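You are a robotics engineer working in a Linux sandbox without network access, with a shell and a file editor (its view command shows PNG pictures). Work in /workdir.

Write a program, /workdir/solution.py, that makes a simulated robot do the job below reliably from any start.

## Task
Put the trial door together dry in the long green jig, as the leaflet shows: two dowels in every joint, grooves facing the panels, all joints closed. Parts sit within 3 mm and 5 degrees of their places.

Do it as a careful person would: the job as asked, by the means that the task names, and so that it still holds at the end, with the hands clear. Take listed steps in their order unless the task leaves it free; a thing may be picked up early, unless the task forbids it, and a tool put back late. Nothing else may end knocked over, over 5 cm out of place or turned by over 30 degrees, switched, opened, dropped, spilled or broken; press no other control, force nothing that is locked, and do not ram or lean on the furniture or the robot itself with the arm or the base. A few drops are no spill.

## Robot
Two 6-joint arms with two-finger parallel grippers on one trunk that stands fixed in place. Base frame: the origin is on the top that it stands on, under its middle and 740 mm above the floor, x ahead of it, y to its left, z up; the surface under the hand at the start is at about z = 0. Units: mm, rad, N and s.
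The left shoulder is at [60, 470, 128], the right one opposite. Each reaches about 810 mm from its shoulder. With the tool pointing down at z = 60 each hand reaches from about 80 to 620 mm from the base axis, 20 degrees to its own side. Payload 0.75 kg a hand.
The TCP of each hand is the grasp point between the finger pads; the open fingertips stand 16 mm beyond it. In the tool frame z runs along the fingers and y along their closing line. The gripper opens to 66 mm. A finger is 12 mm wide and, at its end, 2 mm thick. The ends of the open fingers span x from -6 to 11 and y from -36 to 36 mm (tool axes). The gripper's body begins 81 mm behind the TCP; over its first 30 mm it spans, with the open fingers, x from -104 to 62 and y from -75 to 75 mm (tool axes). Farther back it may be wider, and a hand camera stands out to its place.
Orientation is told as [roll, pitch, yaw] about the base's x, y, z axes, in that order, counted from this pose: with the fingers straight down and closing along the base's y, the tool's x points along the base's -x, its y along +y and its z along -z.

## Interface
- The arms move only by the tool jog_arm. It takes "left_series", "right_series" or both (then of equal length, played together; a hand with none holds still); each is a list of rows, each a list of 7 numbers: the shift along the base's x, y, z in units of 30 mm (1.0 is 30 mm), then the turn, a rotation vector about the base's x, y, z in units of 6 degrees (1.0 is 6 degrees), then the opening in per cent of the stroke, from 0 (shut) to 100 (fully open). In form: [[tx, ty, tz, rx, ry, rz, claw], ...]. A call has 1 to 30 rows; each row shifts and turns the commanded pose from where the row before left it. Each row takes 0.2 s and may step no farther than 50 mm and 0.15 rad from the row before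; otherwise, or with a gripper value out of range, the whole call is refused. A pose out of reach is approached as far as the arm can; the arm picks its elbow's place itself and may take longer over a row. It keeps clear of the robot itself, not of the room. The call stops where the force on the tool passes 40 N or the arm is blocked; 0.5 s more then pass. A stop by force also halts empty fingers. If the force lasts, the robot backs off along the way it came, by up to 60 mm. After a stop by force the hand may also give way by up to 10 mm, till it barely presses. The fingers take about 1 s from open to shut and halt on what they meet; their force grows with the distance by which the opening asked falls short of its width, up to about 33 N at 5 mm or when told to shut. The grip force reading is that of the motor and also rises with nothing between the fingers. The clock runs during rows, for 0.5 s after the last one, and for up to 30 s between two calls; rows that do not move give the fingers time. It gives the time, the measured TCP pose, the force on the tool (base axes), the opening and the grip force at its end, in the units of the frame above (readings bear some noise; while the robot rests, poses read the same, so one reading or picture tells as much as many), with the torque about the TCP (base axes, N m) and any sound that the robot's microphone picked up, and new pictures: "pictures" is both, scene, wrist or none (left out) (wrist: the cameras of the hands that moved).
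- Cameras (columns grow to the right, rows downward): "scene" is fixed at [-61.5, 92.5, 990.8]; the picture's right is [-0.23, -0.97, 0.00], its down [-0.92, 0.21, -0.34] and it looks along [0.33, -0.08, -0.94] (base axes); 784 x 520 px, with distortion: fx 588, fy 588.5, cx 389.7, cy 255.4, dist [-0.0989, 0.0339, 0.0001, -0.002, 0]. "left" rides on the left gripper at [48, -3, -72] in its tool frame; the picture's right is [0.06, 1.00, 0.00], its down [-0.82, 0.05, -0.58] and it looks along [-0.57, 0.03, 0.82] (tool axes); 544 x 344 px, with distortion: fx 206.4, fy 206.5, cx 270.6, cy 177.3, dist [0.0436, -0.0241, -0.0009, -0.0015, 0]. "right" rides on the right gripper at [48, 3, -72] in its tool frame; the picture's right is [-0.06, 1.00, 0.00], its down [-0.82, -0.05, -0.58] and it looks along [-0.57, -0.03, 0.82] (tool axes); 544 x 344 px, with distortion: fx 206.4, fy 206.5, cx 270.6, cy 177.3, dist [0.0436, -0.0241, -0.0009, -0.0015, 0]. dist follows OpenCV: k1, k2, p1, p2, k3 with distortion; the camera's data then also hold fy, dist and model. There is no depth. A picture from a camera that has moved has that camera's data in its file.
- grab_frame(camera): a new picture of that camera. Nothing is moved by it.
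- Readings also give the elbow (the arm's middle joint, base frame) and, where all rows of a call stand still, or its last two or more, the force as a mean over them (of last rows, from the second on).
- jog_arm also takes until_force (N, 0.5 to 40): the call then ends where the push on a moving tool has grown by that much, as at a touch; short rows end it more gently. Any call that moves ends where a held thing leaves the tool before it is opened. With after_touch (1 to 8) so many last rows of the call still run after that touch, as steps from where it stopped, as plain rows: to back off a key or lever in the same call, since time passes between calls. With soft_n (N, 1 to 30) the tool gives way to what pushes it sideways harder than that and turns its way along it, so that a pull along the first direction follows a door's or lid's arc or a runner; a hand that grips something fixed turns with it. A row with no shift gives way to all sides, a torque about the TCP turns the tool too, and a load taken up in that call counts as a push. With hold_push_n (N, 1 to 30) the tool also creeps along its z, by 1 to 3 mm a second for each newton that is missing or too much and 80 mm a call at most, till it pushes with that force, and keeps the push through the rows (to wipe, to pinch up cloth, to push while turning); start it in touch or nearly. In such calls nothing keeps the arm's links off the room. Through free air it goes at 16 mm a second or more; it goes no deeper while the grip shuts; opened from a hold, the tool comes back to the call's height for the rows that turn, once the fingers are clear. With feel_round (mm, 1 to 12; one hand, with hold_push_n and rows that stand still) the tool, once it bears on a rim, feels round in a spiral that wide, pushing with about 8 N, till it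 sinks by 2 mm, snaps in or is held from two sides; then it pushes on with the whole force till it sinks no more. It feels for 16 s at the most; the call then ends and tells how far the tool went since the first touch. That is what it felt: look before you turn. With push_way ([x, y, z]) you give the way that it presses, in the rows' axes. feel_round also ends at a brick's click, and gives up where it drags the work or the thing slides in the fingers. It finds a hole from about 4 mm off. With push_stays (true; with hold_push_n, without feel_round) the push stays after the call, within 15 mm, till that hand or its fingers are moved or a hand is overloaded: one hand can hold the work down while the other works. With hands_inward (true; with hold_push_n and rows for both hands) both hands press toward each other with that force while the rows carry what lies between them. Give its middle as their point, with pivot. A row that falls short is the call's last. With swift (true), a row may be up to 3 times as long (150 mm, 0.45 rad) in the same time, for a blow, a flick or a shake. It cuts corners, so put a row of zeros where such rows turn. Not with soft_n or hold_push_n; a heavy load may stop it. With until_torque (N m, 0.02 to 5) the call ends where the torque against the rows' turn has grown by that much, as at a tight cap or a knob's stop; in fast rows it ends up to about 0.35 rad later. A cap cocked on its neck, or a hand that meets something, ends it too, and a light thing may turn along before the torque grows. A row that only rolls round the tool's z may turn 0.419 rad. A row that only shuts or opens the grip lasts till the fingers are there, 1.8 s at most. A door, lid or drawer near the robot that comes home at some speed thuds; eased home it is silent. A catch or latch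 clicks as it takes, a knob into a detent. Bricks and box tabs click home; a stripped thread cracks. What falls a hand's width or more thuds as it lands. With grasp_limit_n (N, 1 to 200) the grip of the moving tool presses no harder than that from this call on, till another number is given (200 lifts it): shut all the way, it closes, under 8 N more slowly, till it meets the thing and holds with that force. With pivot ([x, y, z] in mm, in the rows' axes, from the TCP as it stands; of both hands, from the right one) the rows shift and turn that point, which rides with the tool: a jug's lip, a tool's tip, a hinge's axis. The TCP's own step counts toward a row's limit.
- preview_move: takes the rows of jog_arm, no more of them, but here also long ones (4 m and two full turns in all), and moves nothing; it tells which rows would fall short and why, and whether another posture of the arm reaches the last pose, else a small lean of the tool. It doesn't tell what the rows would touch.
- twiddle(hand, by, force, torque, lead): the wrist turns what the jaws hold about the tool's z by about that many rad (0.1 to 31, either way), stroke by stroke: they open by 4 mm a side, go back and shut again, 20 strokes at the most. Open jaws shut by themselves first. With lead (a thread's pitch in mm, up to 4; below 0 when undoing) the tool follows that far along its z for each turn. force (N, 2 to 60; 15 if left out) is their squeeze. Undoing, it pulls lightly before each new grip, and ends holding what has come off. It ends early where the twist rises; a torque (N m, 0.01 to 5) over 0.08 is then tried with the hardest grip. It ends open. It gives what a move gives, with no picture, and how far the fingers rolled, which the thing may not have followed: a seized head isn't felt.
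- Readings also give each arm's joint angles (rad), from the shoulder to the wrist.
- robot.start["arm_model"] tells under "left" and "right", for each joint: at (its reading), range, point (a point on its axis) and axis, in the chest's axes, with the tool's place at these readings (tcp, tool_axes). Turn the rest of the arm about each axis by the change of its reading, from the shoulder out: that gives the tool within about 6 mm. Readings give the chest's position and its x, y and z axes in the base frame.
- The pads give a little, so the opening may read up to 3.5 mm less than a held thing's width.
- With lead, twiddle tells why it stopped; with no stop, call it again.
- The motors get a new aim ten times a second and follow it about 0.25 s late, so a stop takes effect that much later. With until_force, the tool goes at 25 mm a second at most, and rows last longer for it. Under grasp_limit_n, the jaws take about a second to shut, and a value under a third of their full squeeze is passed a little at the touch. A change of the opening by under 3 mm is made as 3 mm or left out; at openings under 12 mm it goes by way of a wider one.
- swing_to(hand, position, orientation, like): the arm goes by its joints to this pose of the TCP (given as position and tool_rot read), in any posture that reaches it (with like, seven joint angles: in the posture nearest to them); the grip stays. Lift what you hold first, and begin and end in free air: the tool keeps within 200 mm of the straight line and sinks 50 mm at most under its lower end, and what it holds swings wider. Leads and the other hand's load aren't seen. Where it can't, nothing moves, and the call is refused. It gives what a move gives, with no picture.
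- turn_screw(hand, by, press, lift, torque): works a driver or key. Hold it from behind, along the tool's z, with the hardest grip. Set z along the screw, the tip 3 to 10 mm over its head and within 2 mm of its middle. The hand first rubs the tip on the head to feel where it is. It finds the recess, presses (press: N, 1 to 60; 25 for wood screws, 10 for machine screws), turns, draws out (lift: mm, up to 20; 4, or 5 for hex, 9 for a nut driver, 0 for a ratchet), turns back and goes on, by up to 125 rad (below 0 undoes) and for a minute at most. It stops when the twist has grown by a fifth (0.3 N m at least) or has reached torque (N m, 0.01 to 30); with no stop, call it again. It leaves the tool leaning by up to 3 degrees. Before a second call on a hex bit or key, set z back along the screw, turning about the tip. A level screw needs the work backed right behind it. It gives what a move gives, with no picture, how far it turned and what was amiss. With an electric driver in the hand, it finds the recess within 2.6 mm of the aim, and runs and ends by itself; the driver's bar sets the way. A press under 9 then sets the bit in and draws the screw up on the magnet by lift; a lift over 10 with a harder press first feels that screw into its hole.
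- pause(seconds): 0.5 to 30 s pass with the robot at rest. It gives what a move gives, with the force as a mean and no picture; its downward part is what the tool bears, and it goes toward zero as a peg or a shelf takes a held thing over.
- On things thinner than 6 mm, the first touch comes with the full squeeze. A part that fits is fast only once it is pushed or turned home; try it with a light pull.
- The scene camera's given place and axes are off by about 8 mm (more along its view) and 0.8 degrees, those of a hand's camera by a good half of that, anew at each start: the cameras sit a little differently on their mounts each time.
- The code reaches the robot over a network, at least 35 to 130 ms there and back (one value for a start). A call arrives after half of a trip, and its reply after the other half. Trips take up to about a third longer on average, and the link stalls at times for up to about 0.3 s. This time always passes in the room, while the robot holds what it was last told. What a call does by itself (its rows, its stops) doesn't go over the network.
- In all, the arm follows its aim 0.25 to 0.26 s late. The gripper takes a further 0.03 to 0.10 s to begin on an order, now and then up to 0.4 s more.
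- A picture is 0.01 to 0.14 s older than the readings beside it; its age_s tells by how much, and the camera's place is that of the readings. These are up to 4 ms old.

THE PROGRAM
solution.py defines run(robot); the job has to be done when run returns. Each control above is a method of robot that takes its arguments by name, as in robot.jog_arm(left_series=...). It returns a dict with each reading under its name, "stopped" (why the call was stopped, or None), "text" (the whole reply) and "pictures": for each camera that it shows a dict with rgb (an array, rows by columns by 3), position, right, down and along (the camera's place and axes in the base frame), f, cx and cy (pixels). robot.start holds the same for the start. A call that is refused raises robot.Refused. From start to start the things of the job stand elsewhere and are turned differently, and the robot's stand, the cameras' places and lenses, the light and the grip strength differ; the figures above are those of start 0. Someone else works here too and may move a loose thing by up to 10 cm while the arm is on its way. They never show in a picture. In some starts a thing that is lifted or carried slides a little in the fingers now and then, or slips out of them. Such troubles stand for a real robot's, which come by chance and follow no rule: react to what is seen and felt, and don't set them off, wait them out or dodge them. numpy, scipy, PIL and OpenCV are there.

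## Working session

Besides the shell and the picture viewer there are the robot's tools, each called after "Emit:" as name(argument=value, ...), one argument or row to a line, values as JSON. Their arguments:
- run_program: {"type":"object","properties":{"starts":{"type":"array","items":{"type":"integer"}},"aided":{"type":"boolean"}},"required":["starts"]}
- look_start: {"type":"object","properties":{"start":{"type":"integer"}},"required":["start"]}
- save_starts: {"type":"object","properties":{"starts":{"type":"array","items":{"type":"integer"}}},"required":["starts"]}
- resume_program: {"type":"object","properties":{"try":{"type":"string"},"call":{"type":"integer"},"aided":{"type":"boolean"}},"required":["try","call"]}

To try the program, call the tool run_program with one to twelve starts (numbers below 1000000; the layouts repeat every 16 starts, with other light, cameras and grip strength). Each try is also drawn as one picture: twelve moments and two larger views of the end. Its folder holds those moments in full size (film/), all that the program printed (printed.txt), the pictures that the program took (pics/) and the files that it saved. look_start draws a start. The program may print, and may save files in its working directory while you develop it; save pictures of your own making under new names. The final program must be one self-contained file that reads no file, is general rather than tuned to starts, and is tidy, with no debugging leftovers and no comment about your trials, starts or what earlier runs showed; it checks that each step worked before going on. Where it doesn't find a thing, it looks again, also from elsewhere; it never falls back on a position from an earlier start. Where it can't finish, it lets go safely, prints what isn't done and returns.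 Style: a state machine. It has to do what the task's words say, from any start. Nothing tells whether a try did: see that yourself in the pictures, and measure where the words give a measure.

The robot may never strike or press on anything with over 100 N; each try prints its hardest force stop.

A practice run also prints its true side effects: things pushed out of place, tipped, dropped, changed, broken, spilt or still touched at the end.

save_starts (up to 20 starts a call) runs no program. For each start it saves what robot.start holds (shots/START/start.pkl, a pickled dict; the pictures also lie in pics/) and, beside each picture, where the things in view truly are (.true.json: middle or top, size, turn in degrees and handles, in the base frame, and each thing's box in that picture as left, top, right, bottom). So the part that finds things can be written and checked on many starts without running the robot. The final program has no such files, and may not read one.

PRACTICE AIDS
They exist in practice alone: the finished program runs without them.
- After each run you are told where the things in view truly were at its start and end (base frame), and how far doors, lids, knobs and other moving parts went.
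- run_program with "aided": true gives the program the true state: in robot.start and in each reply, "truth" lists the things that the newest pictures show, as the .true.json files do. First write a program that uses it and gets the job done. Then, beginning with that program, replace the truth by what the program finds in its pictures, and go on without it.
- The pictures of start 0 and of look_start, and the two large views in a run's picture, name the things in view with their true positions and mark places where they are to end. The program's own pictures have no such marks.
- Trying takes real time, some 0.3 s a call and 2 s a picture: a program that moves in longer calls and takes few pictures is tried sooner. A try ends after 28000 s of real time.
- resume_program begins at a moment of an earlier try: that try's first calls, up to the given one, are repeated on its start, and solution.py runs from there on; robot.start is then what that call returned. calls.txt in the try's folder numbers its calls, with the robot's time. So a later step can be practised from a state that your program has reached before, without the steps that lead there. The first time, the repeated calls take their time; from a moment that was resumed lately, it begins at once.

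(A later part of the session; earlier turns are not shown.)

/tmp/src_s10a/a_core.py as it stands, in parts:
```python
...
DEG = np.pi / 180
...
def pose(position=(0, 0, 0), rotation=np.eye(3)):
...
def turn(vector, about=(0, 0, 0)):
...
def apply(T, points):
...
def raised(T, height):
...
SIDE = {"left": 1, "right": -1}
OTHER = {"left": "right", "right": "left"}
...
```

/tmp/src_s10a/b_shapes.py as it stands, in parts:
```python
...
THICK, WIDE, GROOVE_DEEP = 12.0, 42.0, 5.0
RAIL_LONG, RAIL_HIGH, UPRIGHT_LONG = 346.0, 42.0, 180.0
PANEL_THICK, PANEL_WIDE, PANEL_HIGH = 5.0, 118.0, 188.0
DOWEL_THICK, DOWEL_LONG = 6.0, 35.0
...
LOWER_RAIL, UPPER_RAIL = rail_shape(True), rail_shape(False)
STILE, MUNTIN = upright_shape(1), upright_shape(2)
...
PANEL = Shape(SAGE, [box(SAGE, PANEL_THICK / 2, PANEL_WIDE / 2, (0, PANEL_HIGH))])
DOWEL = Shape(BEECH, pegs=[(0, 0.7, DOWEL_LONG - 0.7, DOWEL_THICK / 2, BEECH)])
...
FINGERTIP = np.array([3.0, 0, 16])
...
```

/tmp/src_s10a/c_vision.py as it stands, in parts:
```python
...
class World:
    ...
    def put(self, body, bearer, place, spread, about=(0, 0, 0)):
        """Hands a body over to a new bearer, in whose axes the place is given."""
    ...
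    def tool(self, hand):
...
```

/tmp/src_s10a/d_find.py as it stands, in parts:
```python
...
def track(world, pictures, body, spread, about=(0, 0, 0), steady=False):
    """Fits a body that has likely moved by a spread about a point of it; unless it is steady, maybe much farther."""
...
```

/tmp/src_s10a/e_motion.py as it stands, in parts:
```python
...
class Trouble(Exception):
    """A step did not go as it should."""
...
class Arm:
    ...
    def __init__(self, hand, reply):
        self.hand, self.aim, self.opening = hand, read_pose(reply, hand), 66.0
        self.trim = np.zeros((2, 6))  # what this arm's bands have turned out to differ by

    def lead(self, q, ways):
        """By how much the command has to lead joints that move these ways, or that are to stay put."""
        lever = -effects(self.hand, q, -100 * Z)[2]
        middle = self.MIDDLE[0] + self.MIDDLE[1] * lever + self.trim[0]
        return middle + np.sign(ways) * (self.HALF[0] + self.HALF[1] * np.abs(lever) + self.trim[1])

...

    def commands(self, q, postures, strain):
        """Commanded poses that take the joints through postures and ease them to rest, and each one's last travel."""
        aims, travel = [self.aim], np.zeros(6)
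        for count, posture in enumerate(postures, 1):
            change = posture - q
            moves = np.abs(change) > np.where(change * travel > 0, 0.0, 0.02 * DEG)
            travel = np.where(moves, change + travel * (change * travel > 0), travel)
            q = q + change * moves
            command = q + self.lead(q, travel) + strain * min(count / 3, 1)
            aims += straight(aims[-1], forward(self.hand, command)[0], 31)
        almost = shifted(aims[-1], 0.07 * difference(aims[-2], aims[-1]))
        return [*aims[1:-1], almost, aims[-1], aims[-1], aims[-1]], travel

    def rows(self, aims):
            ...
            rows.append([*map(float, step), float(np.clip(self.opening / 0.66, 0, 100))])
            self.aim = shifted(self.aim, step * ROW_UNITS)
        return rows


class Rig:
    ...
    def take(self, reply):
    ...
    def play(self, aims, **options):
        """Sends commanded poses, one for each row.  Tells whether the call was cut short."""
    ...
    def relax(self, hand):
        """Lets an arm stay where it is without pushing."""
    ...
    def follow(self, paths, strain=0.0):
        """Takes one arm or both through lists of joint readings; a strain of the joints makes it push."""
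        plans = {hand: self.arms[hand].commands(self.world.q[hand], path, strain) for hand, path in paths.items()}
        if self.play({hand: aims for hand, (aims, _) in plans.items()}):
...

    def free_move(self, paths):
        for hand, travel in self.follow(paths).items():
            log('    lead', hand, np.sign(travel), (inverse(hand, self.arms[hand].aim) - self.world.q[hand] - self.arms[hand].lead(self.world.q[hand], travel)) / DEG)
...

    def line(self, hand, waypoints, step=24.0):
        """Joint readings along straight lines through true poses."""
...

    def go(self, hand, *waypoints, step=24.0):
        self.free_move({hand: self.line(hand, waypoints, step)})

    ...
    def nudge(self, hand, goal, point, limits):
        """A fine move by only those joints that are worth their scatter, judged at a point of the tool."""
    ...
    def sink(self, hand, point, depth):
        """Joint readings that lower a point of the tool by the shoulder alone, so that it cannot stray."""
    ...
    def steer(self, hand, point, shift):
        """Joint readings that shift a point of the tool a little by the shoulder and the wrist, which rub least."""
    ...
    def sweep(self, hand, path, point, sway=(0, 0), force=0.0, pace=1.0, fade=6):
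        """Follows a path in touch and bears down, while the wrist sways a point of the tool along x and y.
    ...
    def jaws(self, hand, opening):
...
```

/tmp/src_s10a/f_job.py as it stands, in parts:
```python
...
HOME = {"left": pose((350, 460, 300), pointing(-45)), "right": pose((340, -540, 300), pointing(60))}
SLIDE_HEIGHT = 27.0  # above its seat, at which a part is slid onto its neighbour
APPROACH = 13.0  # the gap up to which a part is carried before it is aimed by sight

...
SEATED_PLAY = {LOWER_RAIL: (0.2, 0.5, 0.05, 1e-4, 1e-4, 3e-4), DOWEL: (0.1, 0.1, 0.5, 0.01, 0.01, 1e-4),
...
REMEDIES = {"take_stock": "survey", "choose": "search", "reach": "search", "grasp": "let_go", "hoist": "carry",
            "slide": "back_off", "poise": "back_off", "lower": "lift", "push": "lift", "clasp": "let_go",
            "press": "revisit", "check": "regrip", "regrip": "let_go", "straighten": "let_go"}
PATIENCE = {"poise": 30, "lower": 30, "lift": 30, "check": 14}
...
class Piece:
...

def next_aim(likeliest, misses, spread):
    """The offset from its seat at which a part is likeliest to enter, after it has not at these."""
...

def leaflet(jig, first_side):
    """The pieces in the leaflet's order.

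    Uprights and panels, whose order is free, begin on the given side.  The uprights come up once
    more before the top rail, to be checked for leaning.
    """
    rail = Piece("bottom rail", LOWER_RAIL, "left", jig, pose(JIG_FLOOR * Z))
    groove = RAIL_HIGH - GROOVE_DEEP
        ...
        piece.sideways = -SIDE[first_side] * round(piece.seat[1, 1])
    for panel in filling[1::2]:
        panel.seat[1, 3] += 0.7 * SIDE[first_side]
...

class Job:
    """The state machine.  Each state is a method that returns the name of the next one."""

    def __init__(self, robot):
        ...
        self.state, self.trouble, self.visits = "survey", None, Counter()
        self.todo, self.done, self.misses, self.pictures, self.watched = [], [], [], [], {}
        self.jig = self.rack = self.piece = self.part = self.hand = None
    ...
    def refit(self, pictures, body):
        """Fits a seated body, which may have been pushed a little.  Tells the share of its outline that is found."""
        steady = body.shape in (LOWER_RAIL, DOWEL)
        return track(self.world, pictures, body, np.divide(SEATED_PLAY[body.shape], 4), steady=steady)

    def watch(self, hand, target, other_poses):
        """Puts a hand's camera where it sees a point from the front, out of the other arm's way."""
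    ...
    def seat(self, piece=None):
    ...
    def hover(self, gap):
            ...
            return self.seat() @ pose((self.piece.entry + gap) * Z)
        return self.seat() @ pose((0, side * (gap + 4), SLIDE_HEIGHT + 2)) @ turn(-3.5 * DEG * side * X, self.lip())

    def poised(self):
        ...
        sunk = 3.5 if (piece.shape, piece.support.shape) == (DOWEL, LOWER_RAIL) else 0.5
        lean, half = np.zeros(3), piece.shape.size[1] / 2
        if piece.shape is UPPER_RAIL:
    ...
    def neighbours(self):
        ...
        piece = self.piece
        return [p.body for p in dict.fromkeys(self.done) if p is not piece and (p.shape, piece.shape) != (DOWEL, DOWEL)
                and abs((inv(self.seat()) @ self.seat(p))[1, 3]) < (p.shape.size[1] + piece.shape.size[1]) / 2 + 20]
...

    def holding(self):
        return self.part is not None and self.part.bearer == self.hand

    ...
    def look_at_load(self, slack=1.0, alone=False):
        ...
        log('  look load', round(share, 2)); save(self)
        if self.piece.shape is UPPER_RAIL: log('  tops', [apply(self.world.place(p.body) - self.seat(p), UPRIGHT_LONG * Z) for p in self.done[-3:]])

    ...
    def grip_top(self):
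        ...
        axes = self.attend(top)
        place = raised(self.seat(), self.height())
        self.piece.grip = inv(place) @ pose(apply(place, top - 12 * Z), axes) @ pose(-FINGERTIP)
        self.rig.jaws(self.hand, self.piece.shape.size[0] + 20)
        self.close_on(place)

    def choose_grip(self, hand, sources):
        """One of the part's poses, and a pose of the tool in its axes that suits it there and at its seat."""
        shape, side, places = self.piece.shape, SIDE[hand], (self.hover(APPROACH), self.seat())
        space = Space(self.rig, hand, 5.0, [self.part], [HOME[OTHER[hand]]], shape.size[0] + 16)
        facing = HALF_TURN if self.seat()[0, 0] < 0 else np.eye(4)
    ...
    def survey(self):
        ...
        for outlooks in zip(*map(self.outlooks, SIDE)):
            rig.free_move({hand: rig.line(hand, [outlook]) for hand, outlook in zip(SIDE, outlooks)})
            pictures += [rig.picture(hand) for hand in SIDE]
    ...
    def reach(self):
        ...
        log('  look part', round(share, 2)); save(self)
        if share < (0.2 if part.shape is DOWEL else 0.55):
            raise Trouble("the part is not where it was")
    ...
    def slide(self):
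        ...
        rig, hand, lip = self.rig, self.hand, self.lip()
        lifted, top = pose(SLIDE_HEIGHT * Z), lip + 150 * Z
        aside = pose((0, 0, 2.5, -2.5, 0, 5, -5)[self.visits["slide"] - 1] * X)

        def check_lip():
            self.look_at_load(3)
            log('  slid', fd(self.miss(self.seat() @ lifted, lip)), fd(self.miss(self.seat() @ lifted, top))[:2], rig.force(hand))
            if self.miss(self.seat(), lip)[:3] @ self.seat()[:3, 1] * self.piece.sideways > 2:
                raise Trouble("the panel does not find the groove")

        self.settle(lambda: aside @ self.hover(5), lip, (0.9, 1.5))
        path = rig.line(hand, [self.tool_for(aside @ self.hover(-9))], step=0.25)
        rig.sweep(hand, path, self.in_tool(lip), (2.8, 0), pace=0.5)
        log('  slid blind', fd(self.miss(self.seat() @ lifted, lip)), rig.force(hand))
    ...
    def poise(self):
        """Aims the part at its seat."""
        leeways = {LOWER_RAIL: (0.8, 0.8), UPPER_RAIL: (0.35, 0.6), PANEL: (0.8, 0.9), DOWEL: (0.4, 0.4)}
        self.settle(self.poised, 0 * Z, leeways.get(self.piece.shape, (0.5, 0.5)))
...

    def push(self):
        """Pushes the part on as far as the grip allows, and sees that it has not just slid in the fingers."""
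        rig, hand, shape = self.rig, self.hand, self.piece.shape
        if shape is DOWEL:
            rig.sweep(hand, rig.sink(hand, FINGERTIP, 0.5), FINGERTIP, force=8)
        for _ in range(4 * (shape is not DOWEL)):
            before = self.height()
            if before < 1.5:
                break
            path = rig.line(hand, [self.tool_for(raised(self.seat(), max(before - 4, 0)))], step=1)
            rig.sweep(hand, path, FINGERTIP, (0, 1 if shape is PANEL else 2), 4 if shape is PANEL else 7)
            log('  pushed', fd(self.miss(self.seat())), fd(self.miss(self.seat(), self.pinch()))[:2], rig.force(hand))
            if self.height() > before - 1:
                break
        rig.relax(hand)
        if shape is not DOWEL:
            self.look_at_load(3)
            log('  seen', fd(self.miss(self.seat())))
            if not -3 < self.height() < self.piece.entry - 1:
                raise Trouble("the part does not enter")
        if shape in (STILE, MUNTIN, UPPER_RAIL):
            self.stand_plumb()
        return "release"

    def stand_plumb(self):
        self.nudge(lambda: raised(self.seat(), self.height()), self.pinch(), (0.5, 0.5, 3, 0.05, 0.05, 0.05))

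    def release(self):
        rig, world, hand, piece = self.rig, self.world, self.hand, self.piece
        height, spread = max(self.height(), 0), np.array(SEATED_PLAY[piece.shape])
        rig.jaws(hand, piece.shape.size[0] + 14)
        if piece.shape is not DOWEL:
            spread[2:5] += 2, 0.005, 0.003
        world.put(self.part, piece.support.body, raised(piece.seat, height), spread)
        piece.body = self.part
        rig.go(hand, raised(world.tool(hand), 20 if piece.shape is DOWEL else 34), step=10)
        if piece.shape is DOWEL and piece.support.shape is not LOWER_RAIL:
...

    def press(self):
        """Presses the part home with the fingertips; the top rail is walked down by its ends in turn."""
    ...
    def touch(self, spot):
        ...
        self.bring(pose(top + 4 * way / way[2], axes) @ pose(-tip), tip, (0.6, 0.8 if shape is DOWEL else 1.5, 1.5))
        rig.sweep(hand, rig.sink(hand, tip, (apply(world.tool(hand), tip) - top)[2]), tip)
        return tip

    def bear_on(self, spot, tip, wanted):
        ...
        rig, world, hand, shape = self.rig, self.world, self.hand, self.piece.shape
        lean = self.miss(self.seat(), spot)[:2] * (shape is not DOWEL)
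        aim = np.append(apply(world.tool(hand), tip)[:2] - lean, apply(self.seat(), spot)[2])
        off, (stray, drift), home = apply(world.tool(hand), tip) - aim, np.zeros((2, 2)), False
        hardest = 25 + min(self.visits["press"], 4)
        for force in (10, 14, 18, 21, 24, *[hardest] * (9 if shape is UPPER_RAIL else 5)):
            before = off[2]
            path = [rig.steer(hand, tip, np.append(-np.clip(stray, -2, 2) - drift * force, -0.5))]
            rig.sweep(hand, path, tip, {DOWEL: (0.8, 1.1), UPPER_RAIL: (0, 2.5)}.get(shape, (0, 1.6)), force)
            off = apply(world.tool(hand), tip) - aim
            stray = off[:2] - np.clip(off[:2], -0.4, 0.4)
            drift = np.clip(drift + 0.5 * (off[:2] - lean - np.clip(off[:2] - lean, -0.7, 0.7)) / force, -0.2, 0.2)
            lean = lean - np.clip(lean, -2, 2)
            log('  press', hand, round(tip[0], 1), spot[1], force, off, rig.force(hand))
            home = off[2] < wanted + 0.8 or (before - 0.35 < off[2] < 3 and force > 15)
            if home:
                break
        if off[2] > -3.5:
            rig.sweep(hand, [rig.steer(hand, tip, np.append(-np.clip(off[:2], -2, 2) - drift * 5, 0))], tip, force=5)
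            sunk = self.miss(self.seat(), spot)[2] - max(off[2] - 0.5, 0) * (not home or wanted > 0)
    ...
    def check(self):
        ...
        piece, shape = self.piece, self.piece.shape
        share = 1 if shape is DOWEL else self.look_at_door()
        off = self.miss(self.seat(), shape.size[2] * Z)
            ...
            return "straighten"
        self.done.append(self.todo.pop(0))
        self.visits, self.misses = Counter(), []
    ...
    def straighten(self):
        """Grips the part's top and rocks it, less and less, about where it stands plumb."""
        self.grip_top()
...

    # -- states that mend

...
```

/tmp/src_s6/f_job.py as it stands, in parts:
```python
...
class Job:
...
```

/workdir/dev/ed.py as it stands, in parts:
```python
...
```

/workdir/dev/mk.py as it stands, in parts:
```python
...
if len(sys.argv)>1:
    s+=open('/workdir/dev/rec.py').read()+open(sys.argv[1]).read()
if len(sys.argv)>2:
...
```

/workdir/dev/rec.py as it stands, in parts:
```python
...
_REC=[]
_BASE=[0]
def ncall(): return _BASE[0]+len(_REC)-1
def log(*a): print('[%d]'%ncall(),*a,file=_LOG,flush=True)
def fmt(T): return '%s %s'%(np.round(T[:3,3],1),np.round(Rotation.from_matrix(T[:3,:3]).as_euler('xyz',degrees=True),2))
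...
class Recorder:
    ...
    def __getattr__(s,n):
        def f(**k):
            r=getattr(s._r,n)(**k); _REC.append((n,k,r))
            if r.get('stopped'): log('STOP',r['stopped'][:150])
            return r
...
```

```bash
cd /workdir && python3 - <<'E'
exec(open('dev/ed.py').read())
sub('b_shapes.py','5.0, 118.0, 188.0','5.0, 118.0, 189.0')
# motion: no learning
sub('e_motion.py','''        self.trim = np.zeros((2, 6))  # what this arm's bands have turned out to differ by
''','')
between('e_motion.py','        middle = self.MIDDLE[0]','    def commands','''        return (1, 1) @ (self.MIDDLE * (np.ones(6), lever) + self.HALF * (np.ones(6), abs(lever)) * np.sign(ways))

''')
sub('e_motion.py','''        return (1, 1) @ (self.MIDDLE * (np.ones(6), lever) + self.HALF * (np.ones(6), abs(lever)) * np.sign(ways))
''','''        return self.MIDDLE[0] + self.MIDDLE[1] * lever + np.sign(ways) * (self.HALF[0] + self.HALF[1] * abs(lever))
''')
sub('e_motion.py','''ease them to rest, and each one's last travel."""''','''ease them to rest."""''')
sub('e_motion.py','aims[-1], aims[-1], aims[-1]], travel','aims[-1], aims[-1], aims[-1]]')
between('e_motion.py','        plans = {hand: self.arms','    def line(','''        if self.play({h: self.arms[h].commands(self.world.q[h], path, strain) for h, path in paths.items()}):
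            for hand in paths:
                self.relax(hand)
            raise Trouble("a move was cut short")

''')
s=open('src/e_motion.py').read().replace('self.free_move(','self.follow('); open('src/e_motion.py','w').write(s)
sub('e_motion.py','''        aims, travel = [self.aim], np.zeros(6)
        for count, posture in enumerate(postures, 1):
            change = posture - q
            moves = np.abs(change) > np.where(change * travel > 0, 0.0, 0.02 * DEG)
            travel = np.where(moves, change + travel * (change * travel > 0), travel)
            q = q + change * moves
            command = q + self.lead(q, travel) + strain * min(count / 3, 1)
''','''        aims, ways = [self.aim], np.zeros(6)
        for count, posture in enumerate(postures, 1):
            change = posture - q
            moves = np.abs(change) > np.where(change * ways > 0, 0.0, 0.02 * DEG)
            q, ways = q + change * moves, np.where(moves, change, ways)
            command = q + self.lead(q, ways) + strain * min(count / 3, 1)
''')
f='f_job.py'
sub(f,'rig.free_move(','rig.follow(')
sub(f,'''SLIDE_HEIGHT = 27.0  # above its seat, at which a part is slid onto its neighbour
''','''SLIDE_HEIGHT = {STILE: 27.0, MUNTIN: 27.0, PANEL: 36.0}  # at which a part passes over the dowels to its neighbour
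''')
sub(f,'''        return self.seat() @ pose((0, side * (gap + 4), SLIDE_HEIGHT + 2)) @ turn(-3.5 * DEG * side * X, self.lip())
''','''        aside = pose((0, side * (gap + 4), SLIDE_HEIGHT[self.piece.shape] + 2))
        return self.seat() @ aside @ turn(-3.5 * DEG * side * X, self.lip())
''')
between(f,'''    """The pieces in the leaflet's order.

''','    rail = Piece(','''    """The pieces in the leaflet's order.  Uprights and panels, whose order is free, begin on the given side."""
''')
between(f,'    for panel in filling[1::2]:','\n\nclass Job','    return [rail, *lower, *filling, *upper, top]\n')
sub(f,'dict.fromkeys(self.done)','self.done')
between(f,'def next_aim','def leaflet','''def next_aim(misses, spread):
    """The offset from its seat at which a part is likeliest to enter, after it has not at these."""
    offsets = np.mgrid[-16:17, -16:17, -8:9].reshape(3, -1).T * np.divide(spread, 4)
    odds = (1 + norm(offsets / spread, axis=1) ** 2 / 3) ** -2.5
    for miss in misses:
        odds *= 1 - 0.85 * np.exp(-norm(offsets - miss, axis=1) ** 2 / 1.5)
    return offsets[odds.argmax()]


''')
between(f,'        lean, half = np.zeros(3)','        aim = shifted','''        half = piece.shape.size[1] / 2
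        x, y, ends = next_aim(self.misses, (1, 1, half / 250))
''')
sub(f,'''        shape, side, places = self.piece.shape, SIDE[hand], (self.hover(APPROACH), self.seat())
''','''        shape, side = self.piece.shape, SIDE[hand]
        places = self.hover(APPROACH), raised(self.seat(), 9 * (shape in (STILE, MUNTIN)))
''')
between(f,'        lifted, top = pose(SLIDE_HEIGHT * Z)','\n        def check_lip','''        lifted, top = pose(SLIDE_HEIGHT[self.piece.shape] * Z), lip + 150 * Z
''')
sub(f,'lambda: aside @ self.hover(5)','lambda: self.hover(5)')
sub(f,'self.tool_for(aside @ self.hover(-9))','self.tool_for(self.hover(-9))')
sub(f,'(2.8, 0), pace=0.5)','(min(2.2 + self.visits["slide"], 5.5), 0), pace=0.5)')
sub(f,'''        check_lip()
        return "poise"
''','''        check_lip()
        if self.piece.shape is not PANEL:
            return "poise"
        path = rig.line(hand, [self.tool_for(raised(self.seat(), GROOVE_DEEP + 5))], step=1.5)
        rig.sweep(hand, path, self.in_tool())
        return "poise"
''')
sub(f,'''UPPER_RAIL: (0.35, 0.6), PANEL: (0.8, 0.9), DOWEL''','''UPPER_RAIL: (0.4, 0.6), PANEL: (0.9, 2.0), DOWEL''')
between(f,'    def push(self):','    def press(self):','''    def push(self):
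        """Pushes the part on till it sits or its dowels bite, and sees that it has not just slid in the fingers."""
        rig, hand, shape = self.rig, self.hand, self.piece.shape
        if shape is DOWEL:
            rig.sweep(hand, rig.sink(hand, FINGERTIP, 0.5), FINGERTIP, force=8)
        for _ in range({DOWEL: 0, LOWER_RAIL: 4}.get(shape, 1)):
            before = self.height()
            if before < 2:
                break
            path = rig.line(hand, [self.tool_for(raised(self.seat(), max(before - 4, 0)))], step=1)
            rig.sweep(hand, path, FINGERTIP, (0, 1 if shape is PANEL else 2), 3 if shape is PANEL else 7)
            log('  pushed', fd(self.miss(self.seat())), fd(self.miss(self.seat(), self.pinch()))[:2], rig.force(hand))
            if self.height() > before - 1:
                break
        rig.relax(hand)
        if shape is not DOWEL:
            self.look_at_load(3)
            log('  seen', fd(self.miss(self.seat())))
            if not -3 < self.height() < self.piece.entry - 1:
                raise Trouble("the part does not enter")
        if shape in (STILE, MUNTIN, UPPER_RAIL):
            self.nudge(lambda: raised(self.seat(), self.height()), self.pinch(), (1, 1, 3, 0.05, 0.05, 0.05))
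        return "release"

    def release(self):
        rig, world, hand, piece = self.rig, self.world, self.hand, self.piece
        height, spread = max(self.height(), 0), np.array(SEATED_PLAY[piece.shape])
        rig.jaws(hand, piece.shape.size[0] + 14)
        if piece.shape is not DOWEL:
            spread[2:5] += 2, 0.005, 0.003
        world.put(self.part, piece.support.body, raised(piece.seat, height), spread)
        piece.body = self.part
        rig.go(hand, raised(world.tool(hand), 20 if piece.shape is DOWEL else 34), step=10)
        return "press" if (piece.shape, piece.support.shape) == (DOWEL, LOWER_RAIL) else "check"

''')
sub(f,''' "push": "lift", "clasp": "let_go",
''',''' "push": "lift",
''')
between(f,'        lean = self.miss(self.seat(), spot)[:2] * (shape is not DOWEL)','        if off[2] > -3.5:','''        lean = self.miss(self.seat(), spot)[:2] * (shape is not DOWEL)
        aim = np.append(apply(world.tool(hand), tip)[:2] - lean, apply(self.seat(), spot)[2])
        off, drift, force, home = apply(world.tool(hand), tip) - aim, np.zeros(2), 10, False
        hardest = min(22 + 3 * self.visits["press"], 30) + 6 * (shape is UPPER_RAIL)
        sway = {DOWEL: (0.8 * (self.piece.support.shape is LOWER_RAIL), 1.1), UPPER_RAIL: (0, 2.5)}.get(shape, (0, 1.6))
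        for _ in range(12):
            before = off[2]
            path = [rig.steer(hand, tip, np.append(-np.clip(0.6 * off[:2], -1.5, 1.5) - drift, -0.5))]
            rig.sweep(hand, path, tip, sway, force)
            off = apply(world.tool(hand), tip) - aim
            drift = np.clip(drift + 0.2 * (off[:2] - lean), -2, 2)
            lean = lean - np.clip(0.6 * lean, -1.5, 1.5)
            log('  press', hand, round(tip[0], 1), spot[1], force, off, rig.force(hand)); peek(self)
            home = off[2] < wanted + 0.8 if wanted else before - 0.4 < off[2] < 3 and force > 15
            if home or off[2] < -3.5:
                break
            force = min(force + (4 if force < 18 else 3) * (off[2] > before - 4 or off[2] < 3), hardest)
''')
sub(f,'np.append(-np.clip(off[:2], -2, 2) - drift * 5, 0)','np.append(-np.clip(0.6 * off[:2], -1.5, 1.5), 0)')
between(f,'        share = 1 if shape is DOWEL else self.look_at_door()','        self.done.append(','''        in_rail = (shape, piece.support.shape) == (DOWEL, LOWER_RAIL)
        share = 1 if in_rail else self.look_at_door()
        off = self.miss(self.seat(), shape.size[2] * Z)
        log('  RESULT', piece.name, fd(off), round(share, 2), round(self.lean(), 1))
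        if (share < 0.4 and shape is not DOWEL) or off[2] < -3.5:
            raise Trouble("the part is not seen in its place")
        if abs(self.lean()) > 8:
            self.trouble = "the door has tipped in the jig"
            return "straighten"
        if off[2] + abs(off[3]) * shape.size[1] / 2 > (3 if shape is PANEL else 1.8):
            self.trouble = "the part is not home"
            if shape in (LOWER_RAIL, PANEL) or (in_rail and abs(off[2] - 10.3) < 1.3):
                raise Trouble(self.trouble)
            return "press"
        if shape in (STILE, MUNTIN, UPPER_RAIL) and max(abs(off[:2])) > 1.5 + 0.5 * self.visits["press"]:
            self.trouble = "the part leans"
            return "press"
''')
between(f,'''        """Grips the part's top and rocks it''','    # -- states that mend','''        """Rights a door that has tipped in the jig, by shutting the fingers where its top belongs."""
        self.grip_top()
        return "release"

''')
sub(f,'''    def holding(self):
''','''    def plumb(self):
        """The part's pose if it stood as high as it does in a door that is plumb."""
        support = self.piece.support
        return raised(self.seat(support) @ self.piece.seat if support.support else self.seat(), self.height())

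    def lean(self):
        return self.miss(self.plumb(), self.piece.shape.size[2] * Z)[0]

    def holding(self):
''')
between(f,'        place = raised(self.seat(), self.height())\n','        self.close_on(place)','''        place = self.plumb()
        self.piece.grip = inv(place) @ pose(apply(place, top - 12 * Z), axes) @ pose(-FINGERTIP)
        self.rig.jaws(self.hand, min(self.piece.shape.size[0] + 20 + 2 * abs(self.lean()), 66))
        self.rig.go(self.hand, raised(place @ self.piece.grip, 20), step=10)
''')
sub(f,'''        if share < (0.2 if part.shape is DOWEL else 0.55):''','''        if share < 0.55 and part.shape is not DOWEL:''')
sub(f,'''        steady = body.shape in (LOWER_RAIL, DOWEL)
        return track(self.world, pictures, body, np.divide(SEATED_PLAY[body.shape], 4), steady=steady)
''','''        spread = np.divide(SEATED_PLAY[body.shape], 4)
        if body is not self.part:
            spread *= (1, 1, 0, 1, 1, 0.3) if body.shape is PANEL else (1, 0, 0, 0.1, 1, 0.1)
        return track(self.world, pictures, body, spread, steady=body.shape in (LOWER_RAIL, DOWEL))
''')
sub(f,"for p in self.done[-3:]])","for p in self.done if p.shape in (STILE, MUNTIN)])")
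E
cat >> dev/rec.py <<'E'
PEEK=False
def peek(job):
    if PEEK and job.piece.support.shape is not LOWER_RAIL or job.piece.shape is UPPER_RAIL:
        for h in (OTHER[job.hand],job.hand): job.rig.robot.grab_frame(camera=h)
        save(job)
E
python3 - <<'E'
s=open('/workdir/dev/rec.py').read()
s=s.replace("""        def f(**k):
""","""        def f(**k):
            if time.time()-_T0>CAP: raise SystemError('real time is up')
""").replace("_BASE=[0]\n","_BASE=[0]\n_T0=time.time(); CAP=4800\n")
open('/workdir/dev/rec.py','w').write(s)
E
cat dev/t_plan.py; grep -n real runs/033_start*/log.txt
```

```text
"""t_plan.py x y [first piece]: kinematic dry run of the whole job, with no vision"""
exec(open('/workdir/dev/dbg.py').read())
LAST={}
def log(*a):
    if a[0].strip() in ('grip','watch'): LAST[a[0].strip()+' '+a[1]]=' '.join(map(str,a[2:]))
    if a[0].strip()=='press' and isinstance(a[1],str): LAST['press']='%s %s'%a[1:3]
def save(*a): pass
class Fake:
    Refused=KeyError
    def __init__(s):
        s.T=dict(HOME); s.open={h:66. for h in SIDE}; s.t=0; s.job=None
        d=pickle.load(open('/workdir/shots/0/start.pkl','rb')); s.start=d
    def reply(s):
        r=dict(time_s=s.t,stopped=None,text='')
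        for h in SIDE:
            T=s.T[h]; r[h+'_position']=T[:3,3]; r[h+'_tool_rot']=Rotation.from_matrix(T[:3,:3]@TOOL_DOWN).as_euler('xyz')
            r[h+'_joint angles']=np.insert(inverse(h,T),2,0); r[h+'_ft_force']=np.zeros(3); r[h+'_gripper_force']=0
            j=s.job; w=s.open[h]
            if j and j.part and (j.state in('grasp','straighten','clasp') or j.part.bearer==h): w=max(w,j.part.shape.size[0]-1)
            r[h+'_grip_width']=w
        return r
    def jog_arm(s,**k):
        for h in SIDE:
            for row in k.get(h+'_series',[]):
                assert norm(row[:3])*30<50 and norm(row[3:6])*6*DEG<0.15,row
                s.T[h]=pose(s.T[h][:3,3]+np.array(row[:3])*30,rot(np.array(row[3:6])*6*DEG)@s.T[h][:3,:3]); s.open[h]=row[6]*.66; s.t+=.2
        s.t+=.5
        if 'hold_push_n' in k: s.T[s.job.hand]=raised(s.T[s.job.hand],-s.job.height())
        return s.reply()
    def swing_to(s,hand,position,orientation,like):
        s.T[hand]=pose(position,Rotation.from_euler('xyz',orientation).as_matrix()@TOOL_DOWN); return s.reply()
Arm.lead=lambda s,q,w:np.zeros(6); Job.look=lambda *a,**k:[]; track=lambda *a,**k:1.0
_sw=Rig.sweep
def sweep(s,h,path,point,sway=(0,0),force=0,**k):
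    j=s.robot.job
    if force and j.state not in('lower','clasp') and (j.state=='press' or j.piece.shape is not DOWEL): path=s.line(h,[raised(s.world.tool(h),-j.height() if j.state!='press' else apply(j.seat(),j.piece.shape.size[2]*Z)[2]-apply(s.world.tool(h),point)[2])])
    _sw(s,h,path,point,sway)
Rig.sweep=sweep
def build(x,y,first,rail=None):
    f=Fake(); j=Job(f); f.job=j; w=j.world; j.rig.take(f.reply()); [j.rig.relax(h) for h in SIDE]; J=pose((x,y,0)); Q=turn(Z*np.pi/2)
    add=lambda s,p,R=np.eye(4):w.add(s,J@pose(p)@R,UNSURE)
    j.jig=add(JIG,(0,0,0)); j.rack=add(RACK,(-100,0,0)); add(LOWER_RAIL,*(rail or((46,248,6),Q))); add(UPPER_RAIL,(46,-248,6),Q)
    add(STILE,(-55,336,6),HALF_TURN); add(MUNTIN,(20,336,6)); add(STILE,(95,336,6)); add(PANEL,(30,-317,6),Q); add(PANEL,(30,-374,6),Q)
    for yy,*_ in FULL_RACK.pegs: w.add(DOWEL,pose((0,yy,RACK_FLOOR)),UNSURE,j.rack)
    jig=Piece('jig',JIG,None,None,np.eye(4)); jig.body=j.jig; j.todo=leaflet(jig,first); j.state='choose'
    return f,j
if __name__=='__main__':
  f,j=build(float(sys.argv[1]),float(sys.argv[2]),sys.argv[3]); t0=time.time()
  while j.state:
    st=j.state; j.visits[st]+=1
    if st=='check' and j.piece.shape in(STILE,MUNTIN) and j.piece in j.done and not j.visits['straighten']: st=j.state='straighten'; j.visits[st]+=1
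    if st=='check' and j.piece.shape is UPPER_RAIL and not j.visits['clasp']: st=j.state='clasp'; j.visits[st]+=1
    try: j.state=getattr(j,st)()
    except Trouble as e: print('TROUBLE',st,j.piece.name,e,LAST); raise
    if st=='check': print('%-28s t=%4.0f cpu=%3.0f'%(j.piece.name,f.t,time.time()-t0),'; '.join(k+' '+v for k,v in LAST.items()),flush=True); LAST.clear()
runs/033_start16/log.txt:2247:[1243] real 3245.408107995987
runs/033_start17/log.txt:1251:[770] real 2171.624023914337
runs/033_start19/log.txt:1758:[1008] real 2813.319990634918
runs/033_start20/log.txt:1573:[878] real 2548.7631928920746
runs/033_start21/log.txt:1083:[616] real 1688.9989364147186
runs/033_start22/log.txt:4591:[2300] real 7640.282992839813
runs/033_start23/log.txt:490:[458] real 1319.4168889522552
runs/033_start24/log.txt:978:[641] real 1902.1672563552856
runs/033_start26/log.txt:1506:[854] real 2278.6533274650574
runs/033_start27/log.txt:1704:[1048] real 2966.4259762763977
runs/033_start28/log.txt:1502:[868] real 2285.1127150058746
runs/033_start30/log.txt:1263:[725] real 2273.8818583488464
```

```bash
cd /workdir && python3 - <<'E'
exec(open('dev/ed.py').read())
f='f_job.py'
between(f,'        spread = np.divide(SEATED_PLAY[body.shape], 4)','    def watch','''        spread, steady = np.divide(SEATED_PLAY[body.shape], 4), body.shape in (LOWER_RAIL, DOWEL)
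        if body is not self.part and not steady:
            spread *= (1, 1, 0, 1, 1, 0.3) if body.shape is PANEL else (1, 0, 0, 0.1, 1, 0.1)
        return track(self.world, pictures, body, spread, steady=steady)

''')
s=open('dev/t_plan.py').read()
s='\n'.join(l for l in s.split('\n') if not l.startswith("    if st=='check' and")).replace("def save(*a): pass","def save(*a): pass\npeek=save")
open('dev/t_plan.py','w').write(s)
E
(timeout 200 python3 dev/t_plan.py 324 -3 right > /tmp/p1.txt 2>&1 & timeout 200 python3 dev/t_plan.py 324 47 left > /tmp/p2.txt 2>&1; wait); cat /tmp/p1.txt /tmp/p2.txt | cut -c1-170
```

```text
bottom rail                  t=  47 cpu=  3 grip left 13 -5 0 4.4 49; watch right 180 57 72 12
dowel under the left stile   t= 102 cpu=  3 grip left 11 0 0 9.0 92; watch right 180 45 72 12; press left 3.0
dowel under the left stile   t= 173 cpu=  4 grip left 11 0 0 9.0 96; watch right 180 45 72 12; press left 3.0
dowel under the muntin       t= 246 cpu=  5 grip left 11 0 3 8.9 50; watch right 180 45 72 12; press left 4.6
dowel under the muntin       t= 323 cpu=  6 grip left 11 0 0 9.0 54; watch right 180 45 72 12; press left 3.0
dowel under the right stile  t= 395 cpu=  7 grip right 11 0 0 9.0 93; watch left 180 45 72 12; press right 3.0
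dowel under the right stile  t= 468 cpu=  8 grip right 11 0 0 9.0 97; watch left 180 45 72 12; press right 3.0
right stile                  t= 526 cpu= 10 grip left 20 0 57 39.6 51; watch right 180 57 72 34
right panel                  t= 604 cpu= 11 grip right 20 0 15 30.6 51; watch left 180 45 72 12
muntin                       t= 679 cpu= 12 grip left 20 0 12 17.2 50; watch right 180 45 72 34
left panel                   t= 753 cpu= 15 grip right 12 0 45 6.2 42; watch left 180 45 72 12
left stile                   t= 832 cpu= 16 grip left 20 0 0 14.9 77; watch right 180 45 72 34
dowel in the left stile      t= 879 cpu= 18 grip left 11 0 0 5.2 58; watch right 180 45 72 12
dowel in the left stile      t= 906 cpu= 18 press left 3.0
dowel in the left stile      t= 955 cpu= 20 grip left 11 0 0 5.2 64; watch right 180 45 72 12
dowel in the left stile      t= 983 cpu= 20 press left 3.0
dowel in the muntin          t=1027 cpu= 20 grip left 11 0 27 4.6 47; watch right 180 45 72 12
dowel in the muntin          t=1055 cpu= 20 press left 6.5
dowel in the muntin          t=1098 cpu= 21 grip left 11 0 24 4.6 49; watch right 180 45 72 12
dowel in the muntin          t=1125 cpu= 21 press left 6.5
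dowel in the right stile     t=1166 cpu= 21 grip right 11 0 0 5.2 60; watch left 180 45 72 12
dowel in the right stile     t=1193 cpu= 22 press right 3.0
dowel in the right stile     t=1236 cpu= 22 grip right 11 0 0 5.2 65; watch left 180 45 72 12
dowel in the right stile     t=1264 cpu= 23 press right 3.0
top rail                     t=1318 cpu= 24 grip right 20 0 27 12.9 48; watch left 180 45 72 34
bottom rail                  t=  44 cpu=  1 grip left 13 -5 0 4.4 69; watch right 180 57 72 12
dowel under the left stile   t=  99 cpu=  1 grip left 11 0 0 9.0 102; watch right 180 45 72 12; press left 3.0
dowel under the left stile   t= 172 cpu=  3 grip left 11 0 0 9.0 105; watch right 180 45 72 12; press left 3.0
dowel under the muntin       t= 247 cpu=  4 grip left 11 0 0 9.0 65; watch right 180 45 72 12; press left 3.0
dowel under the muntin       t= 323 cpu=  6 grip left 11 0 0 9.0 72; watch right 180 45 72 12; press left 3.0
dowel under the right stile  t= 391 cpu=  6 grip right 11 0 0 9.0 82; watch left 180 45 72 12; press right 3.0
dowel under the right stile  t= 462 cpu=  8 grip right 11 0 0 9.0 87; watch left 180 45 72 12; press right 3.0
left stile                   t= 503 cpu=  8 grip left 20 0 0 42.0 78; watch right 180 45 72 12
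left panel                   t= 568 cpu=  9 grip right 20 0 39 25.9 49; watch left 180 45 60 34
muntin                       t= 647 cpu= 12 grip left 20 0 18 12.6 47; watch right 180 45 72 12
right panel                  t= 718 cpu= 13 grip right 20 0 6 46.5 49; watch left 180 45 72 34
right stile                  t= 801 cpu= 17 grip left 12 5 48 5.8 38; watch right 180 45 72 34
dowel in the left stile      t= 833 cpu= 17 grip left 11 0 0 5.2 70; watch right 180 45 72 12
dowel in the left stile      t= 860 cpu= 18 press left 3.0
dowel in the left stile      t= 908 cpu= 19 grip left 11 0 0 5.2 74; watch right 180 45 72 12
dowel in the left stile      t= 935 cpu= 19 press left 3.0
dowel in the muntin          t= 982 cpu= 19 grip left 11 0 18 4.8 50; watch right 180 45 72 12
dowel in the muntin          t=1009 cpu= 20 press left 6.5
dowel in the muntin          t=1053 cpu= 20 grip left 11 0 12 5.0 47; watch right 180 45 72 12
dowel in the muntin          t=1081 cpu= 20 press left 6.5
dowel in the right stile     t=1120 cpu= 21 grip right 11 0 3 5.2 47; watch left 180 45 72 12
dowel in the right stile     t=1147 cpu= 21 press right 6.1
dowel in the right stile     t=1189 cpu= 22 grip right 11 0 0 5.2 51; watch left 180 45 72 12
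dowel in the right stile     t=1216 cpu= 22 press right 3.0
top rail                     t=1269 cpu= 23 grip right 20 0 39 12.5 52; watch left 180 45 72 34
```

```bash
cd /workdir && python3 - <<'E'
exec(open('dev/ed.py').read())
sub('f_job.py','''top)[2]), tip)
        return tip''','''top)[2]), tip)
        peek(self)
        return tip''')
E
cat > dev/go2.py <<'E'
PEEK=True; CAP=1500
@recorded
def run(robot):
    job=resume(robot)
    if 'time_s' in robot.start: job.rig.take(robot.start)
    job.todo=[p for p in job.todo if p not in job.done]
    try: job.run()
    finally:
        print('state',job.state,job.piece and job.piece.name,'done',len(job.done))
E
python3 dev/mk.py dev/go2.py 033_start27 826
```

```text
(no output)
```

Emit:
resume_program(
  try="033_start27",
  call=826,
)

```text
start 27: the program ran to its end; ended at 1787 s after 0 calls; force stops 0; side effects: none; picture: runs/034_start27/film.png
truly, at the start (base frame, mm): 
truly, at the end (base frame, mm): 
state press dowel in the muntin done 14
lf.take(self.robot.jog_arm(**series, **options))
              ~~~~~~~~~~~~~~~~~~^^^^^^^^^^^^^^^^^^^^^
  File "solution.py", line 1793, in f
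    if time.time()-_T0>CAP: raise SystemError('real time is up')
                            ^^^^^^^^^^^^^^^^^^^^^^^^^^^^^^^^^^^^
SystemError: real time is up
```

```bash
cd /workdir && python3 - <<'E'
s=open('/workdir/dev/rec.py').read()
s=s.replace("            if time.time()-_T0>CAP: raise","            if len(_REC)<3: _T0[0]=time.time()\n            if time.time()-_T0[0]>CAP: raise").replace("_T0=time.time(); CAP","_T0=[0]; CAP")
open('/workdir/dev/rec.py','w').write(s)
E
grep -n '_T0' dev/rec.py; tail -2 runs/034_start27/log.txt; python3 dev/mk.py dev/go2.py 033_start27 826
```

```text
8:_T0=[0]; CAP=4800
18:            if len(_REC)<3: _T0[0]=time.time()
19:            if time.time()-_T0[0]>CAP: raise SystemError('real time is up')

[826] real 0.03438735008239746
```

Emit:
resume_program(
  try="033_start27",
  call=826,
)

```text
start 27: the program ran to its end; ended at 2706 s after 520 calls; force stops 0; side effects: door stile is still touched; picture: runs/035_start27/film.png
truly, at the start (base frame, mm): 
truly, at the end (base frame, mm): white door stile middle [320.0, 49.0, 33.0], turned -90.0 degrees; white door stile middle [321.0, 49.0, 260.0], turned -90.0 degrees; white end rail middle [319.0, 201.0, 144.0], turned -90.0 degrees; white middle rail middle [320.0, 49.0, 145.0], turned 90.0 degrees; white end rail middle [320.0, -103.0, 144.0], turned 89.0 degrees; green door panel middle [320.0, 124.0, 144.0], turned 90.0 degrees; green door panel middle [320.0, -27.0, 144.0], turned -90.0 degrees; fluted dowel middle [320.0, 39.0, 231.0], turned -88.0 degrees; fluted dowel middle [319.0, -112.0, 228.0], turned -103.0 degrees; fluted dowel middle [320.0, -93.0, 230.0], turned -90.0 degrees; leaflet middle [605.0, 77.0, 133.0], turned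 -79.0 degrees
state press top rail done 18
grab_frame(camera=h)
                                         ~~~~~~~~~~~~~~~~~~~~~~~~^^^^^^^^^^
  File "solution.py", line 1794, in f
    if time.time()-_T0[0]>CAP: raise SystemError('real time is up')
                               ^^^^^^^^^^^^^^^^^^^^^^^^^^^^^^^^^^^^
SystemError: real time is up
```

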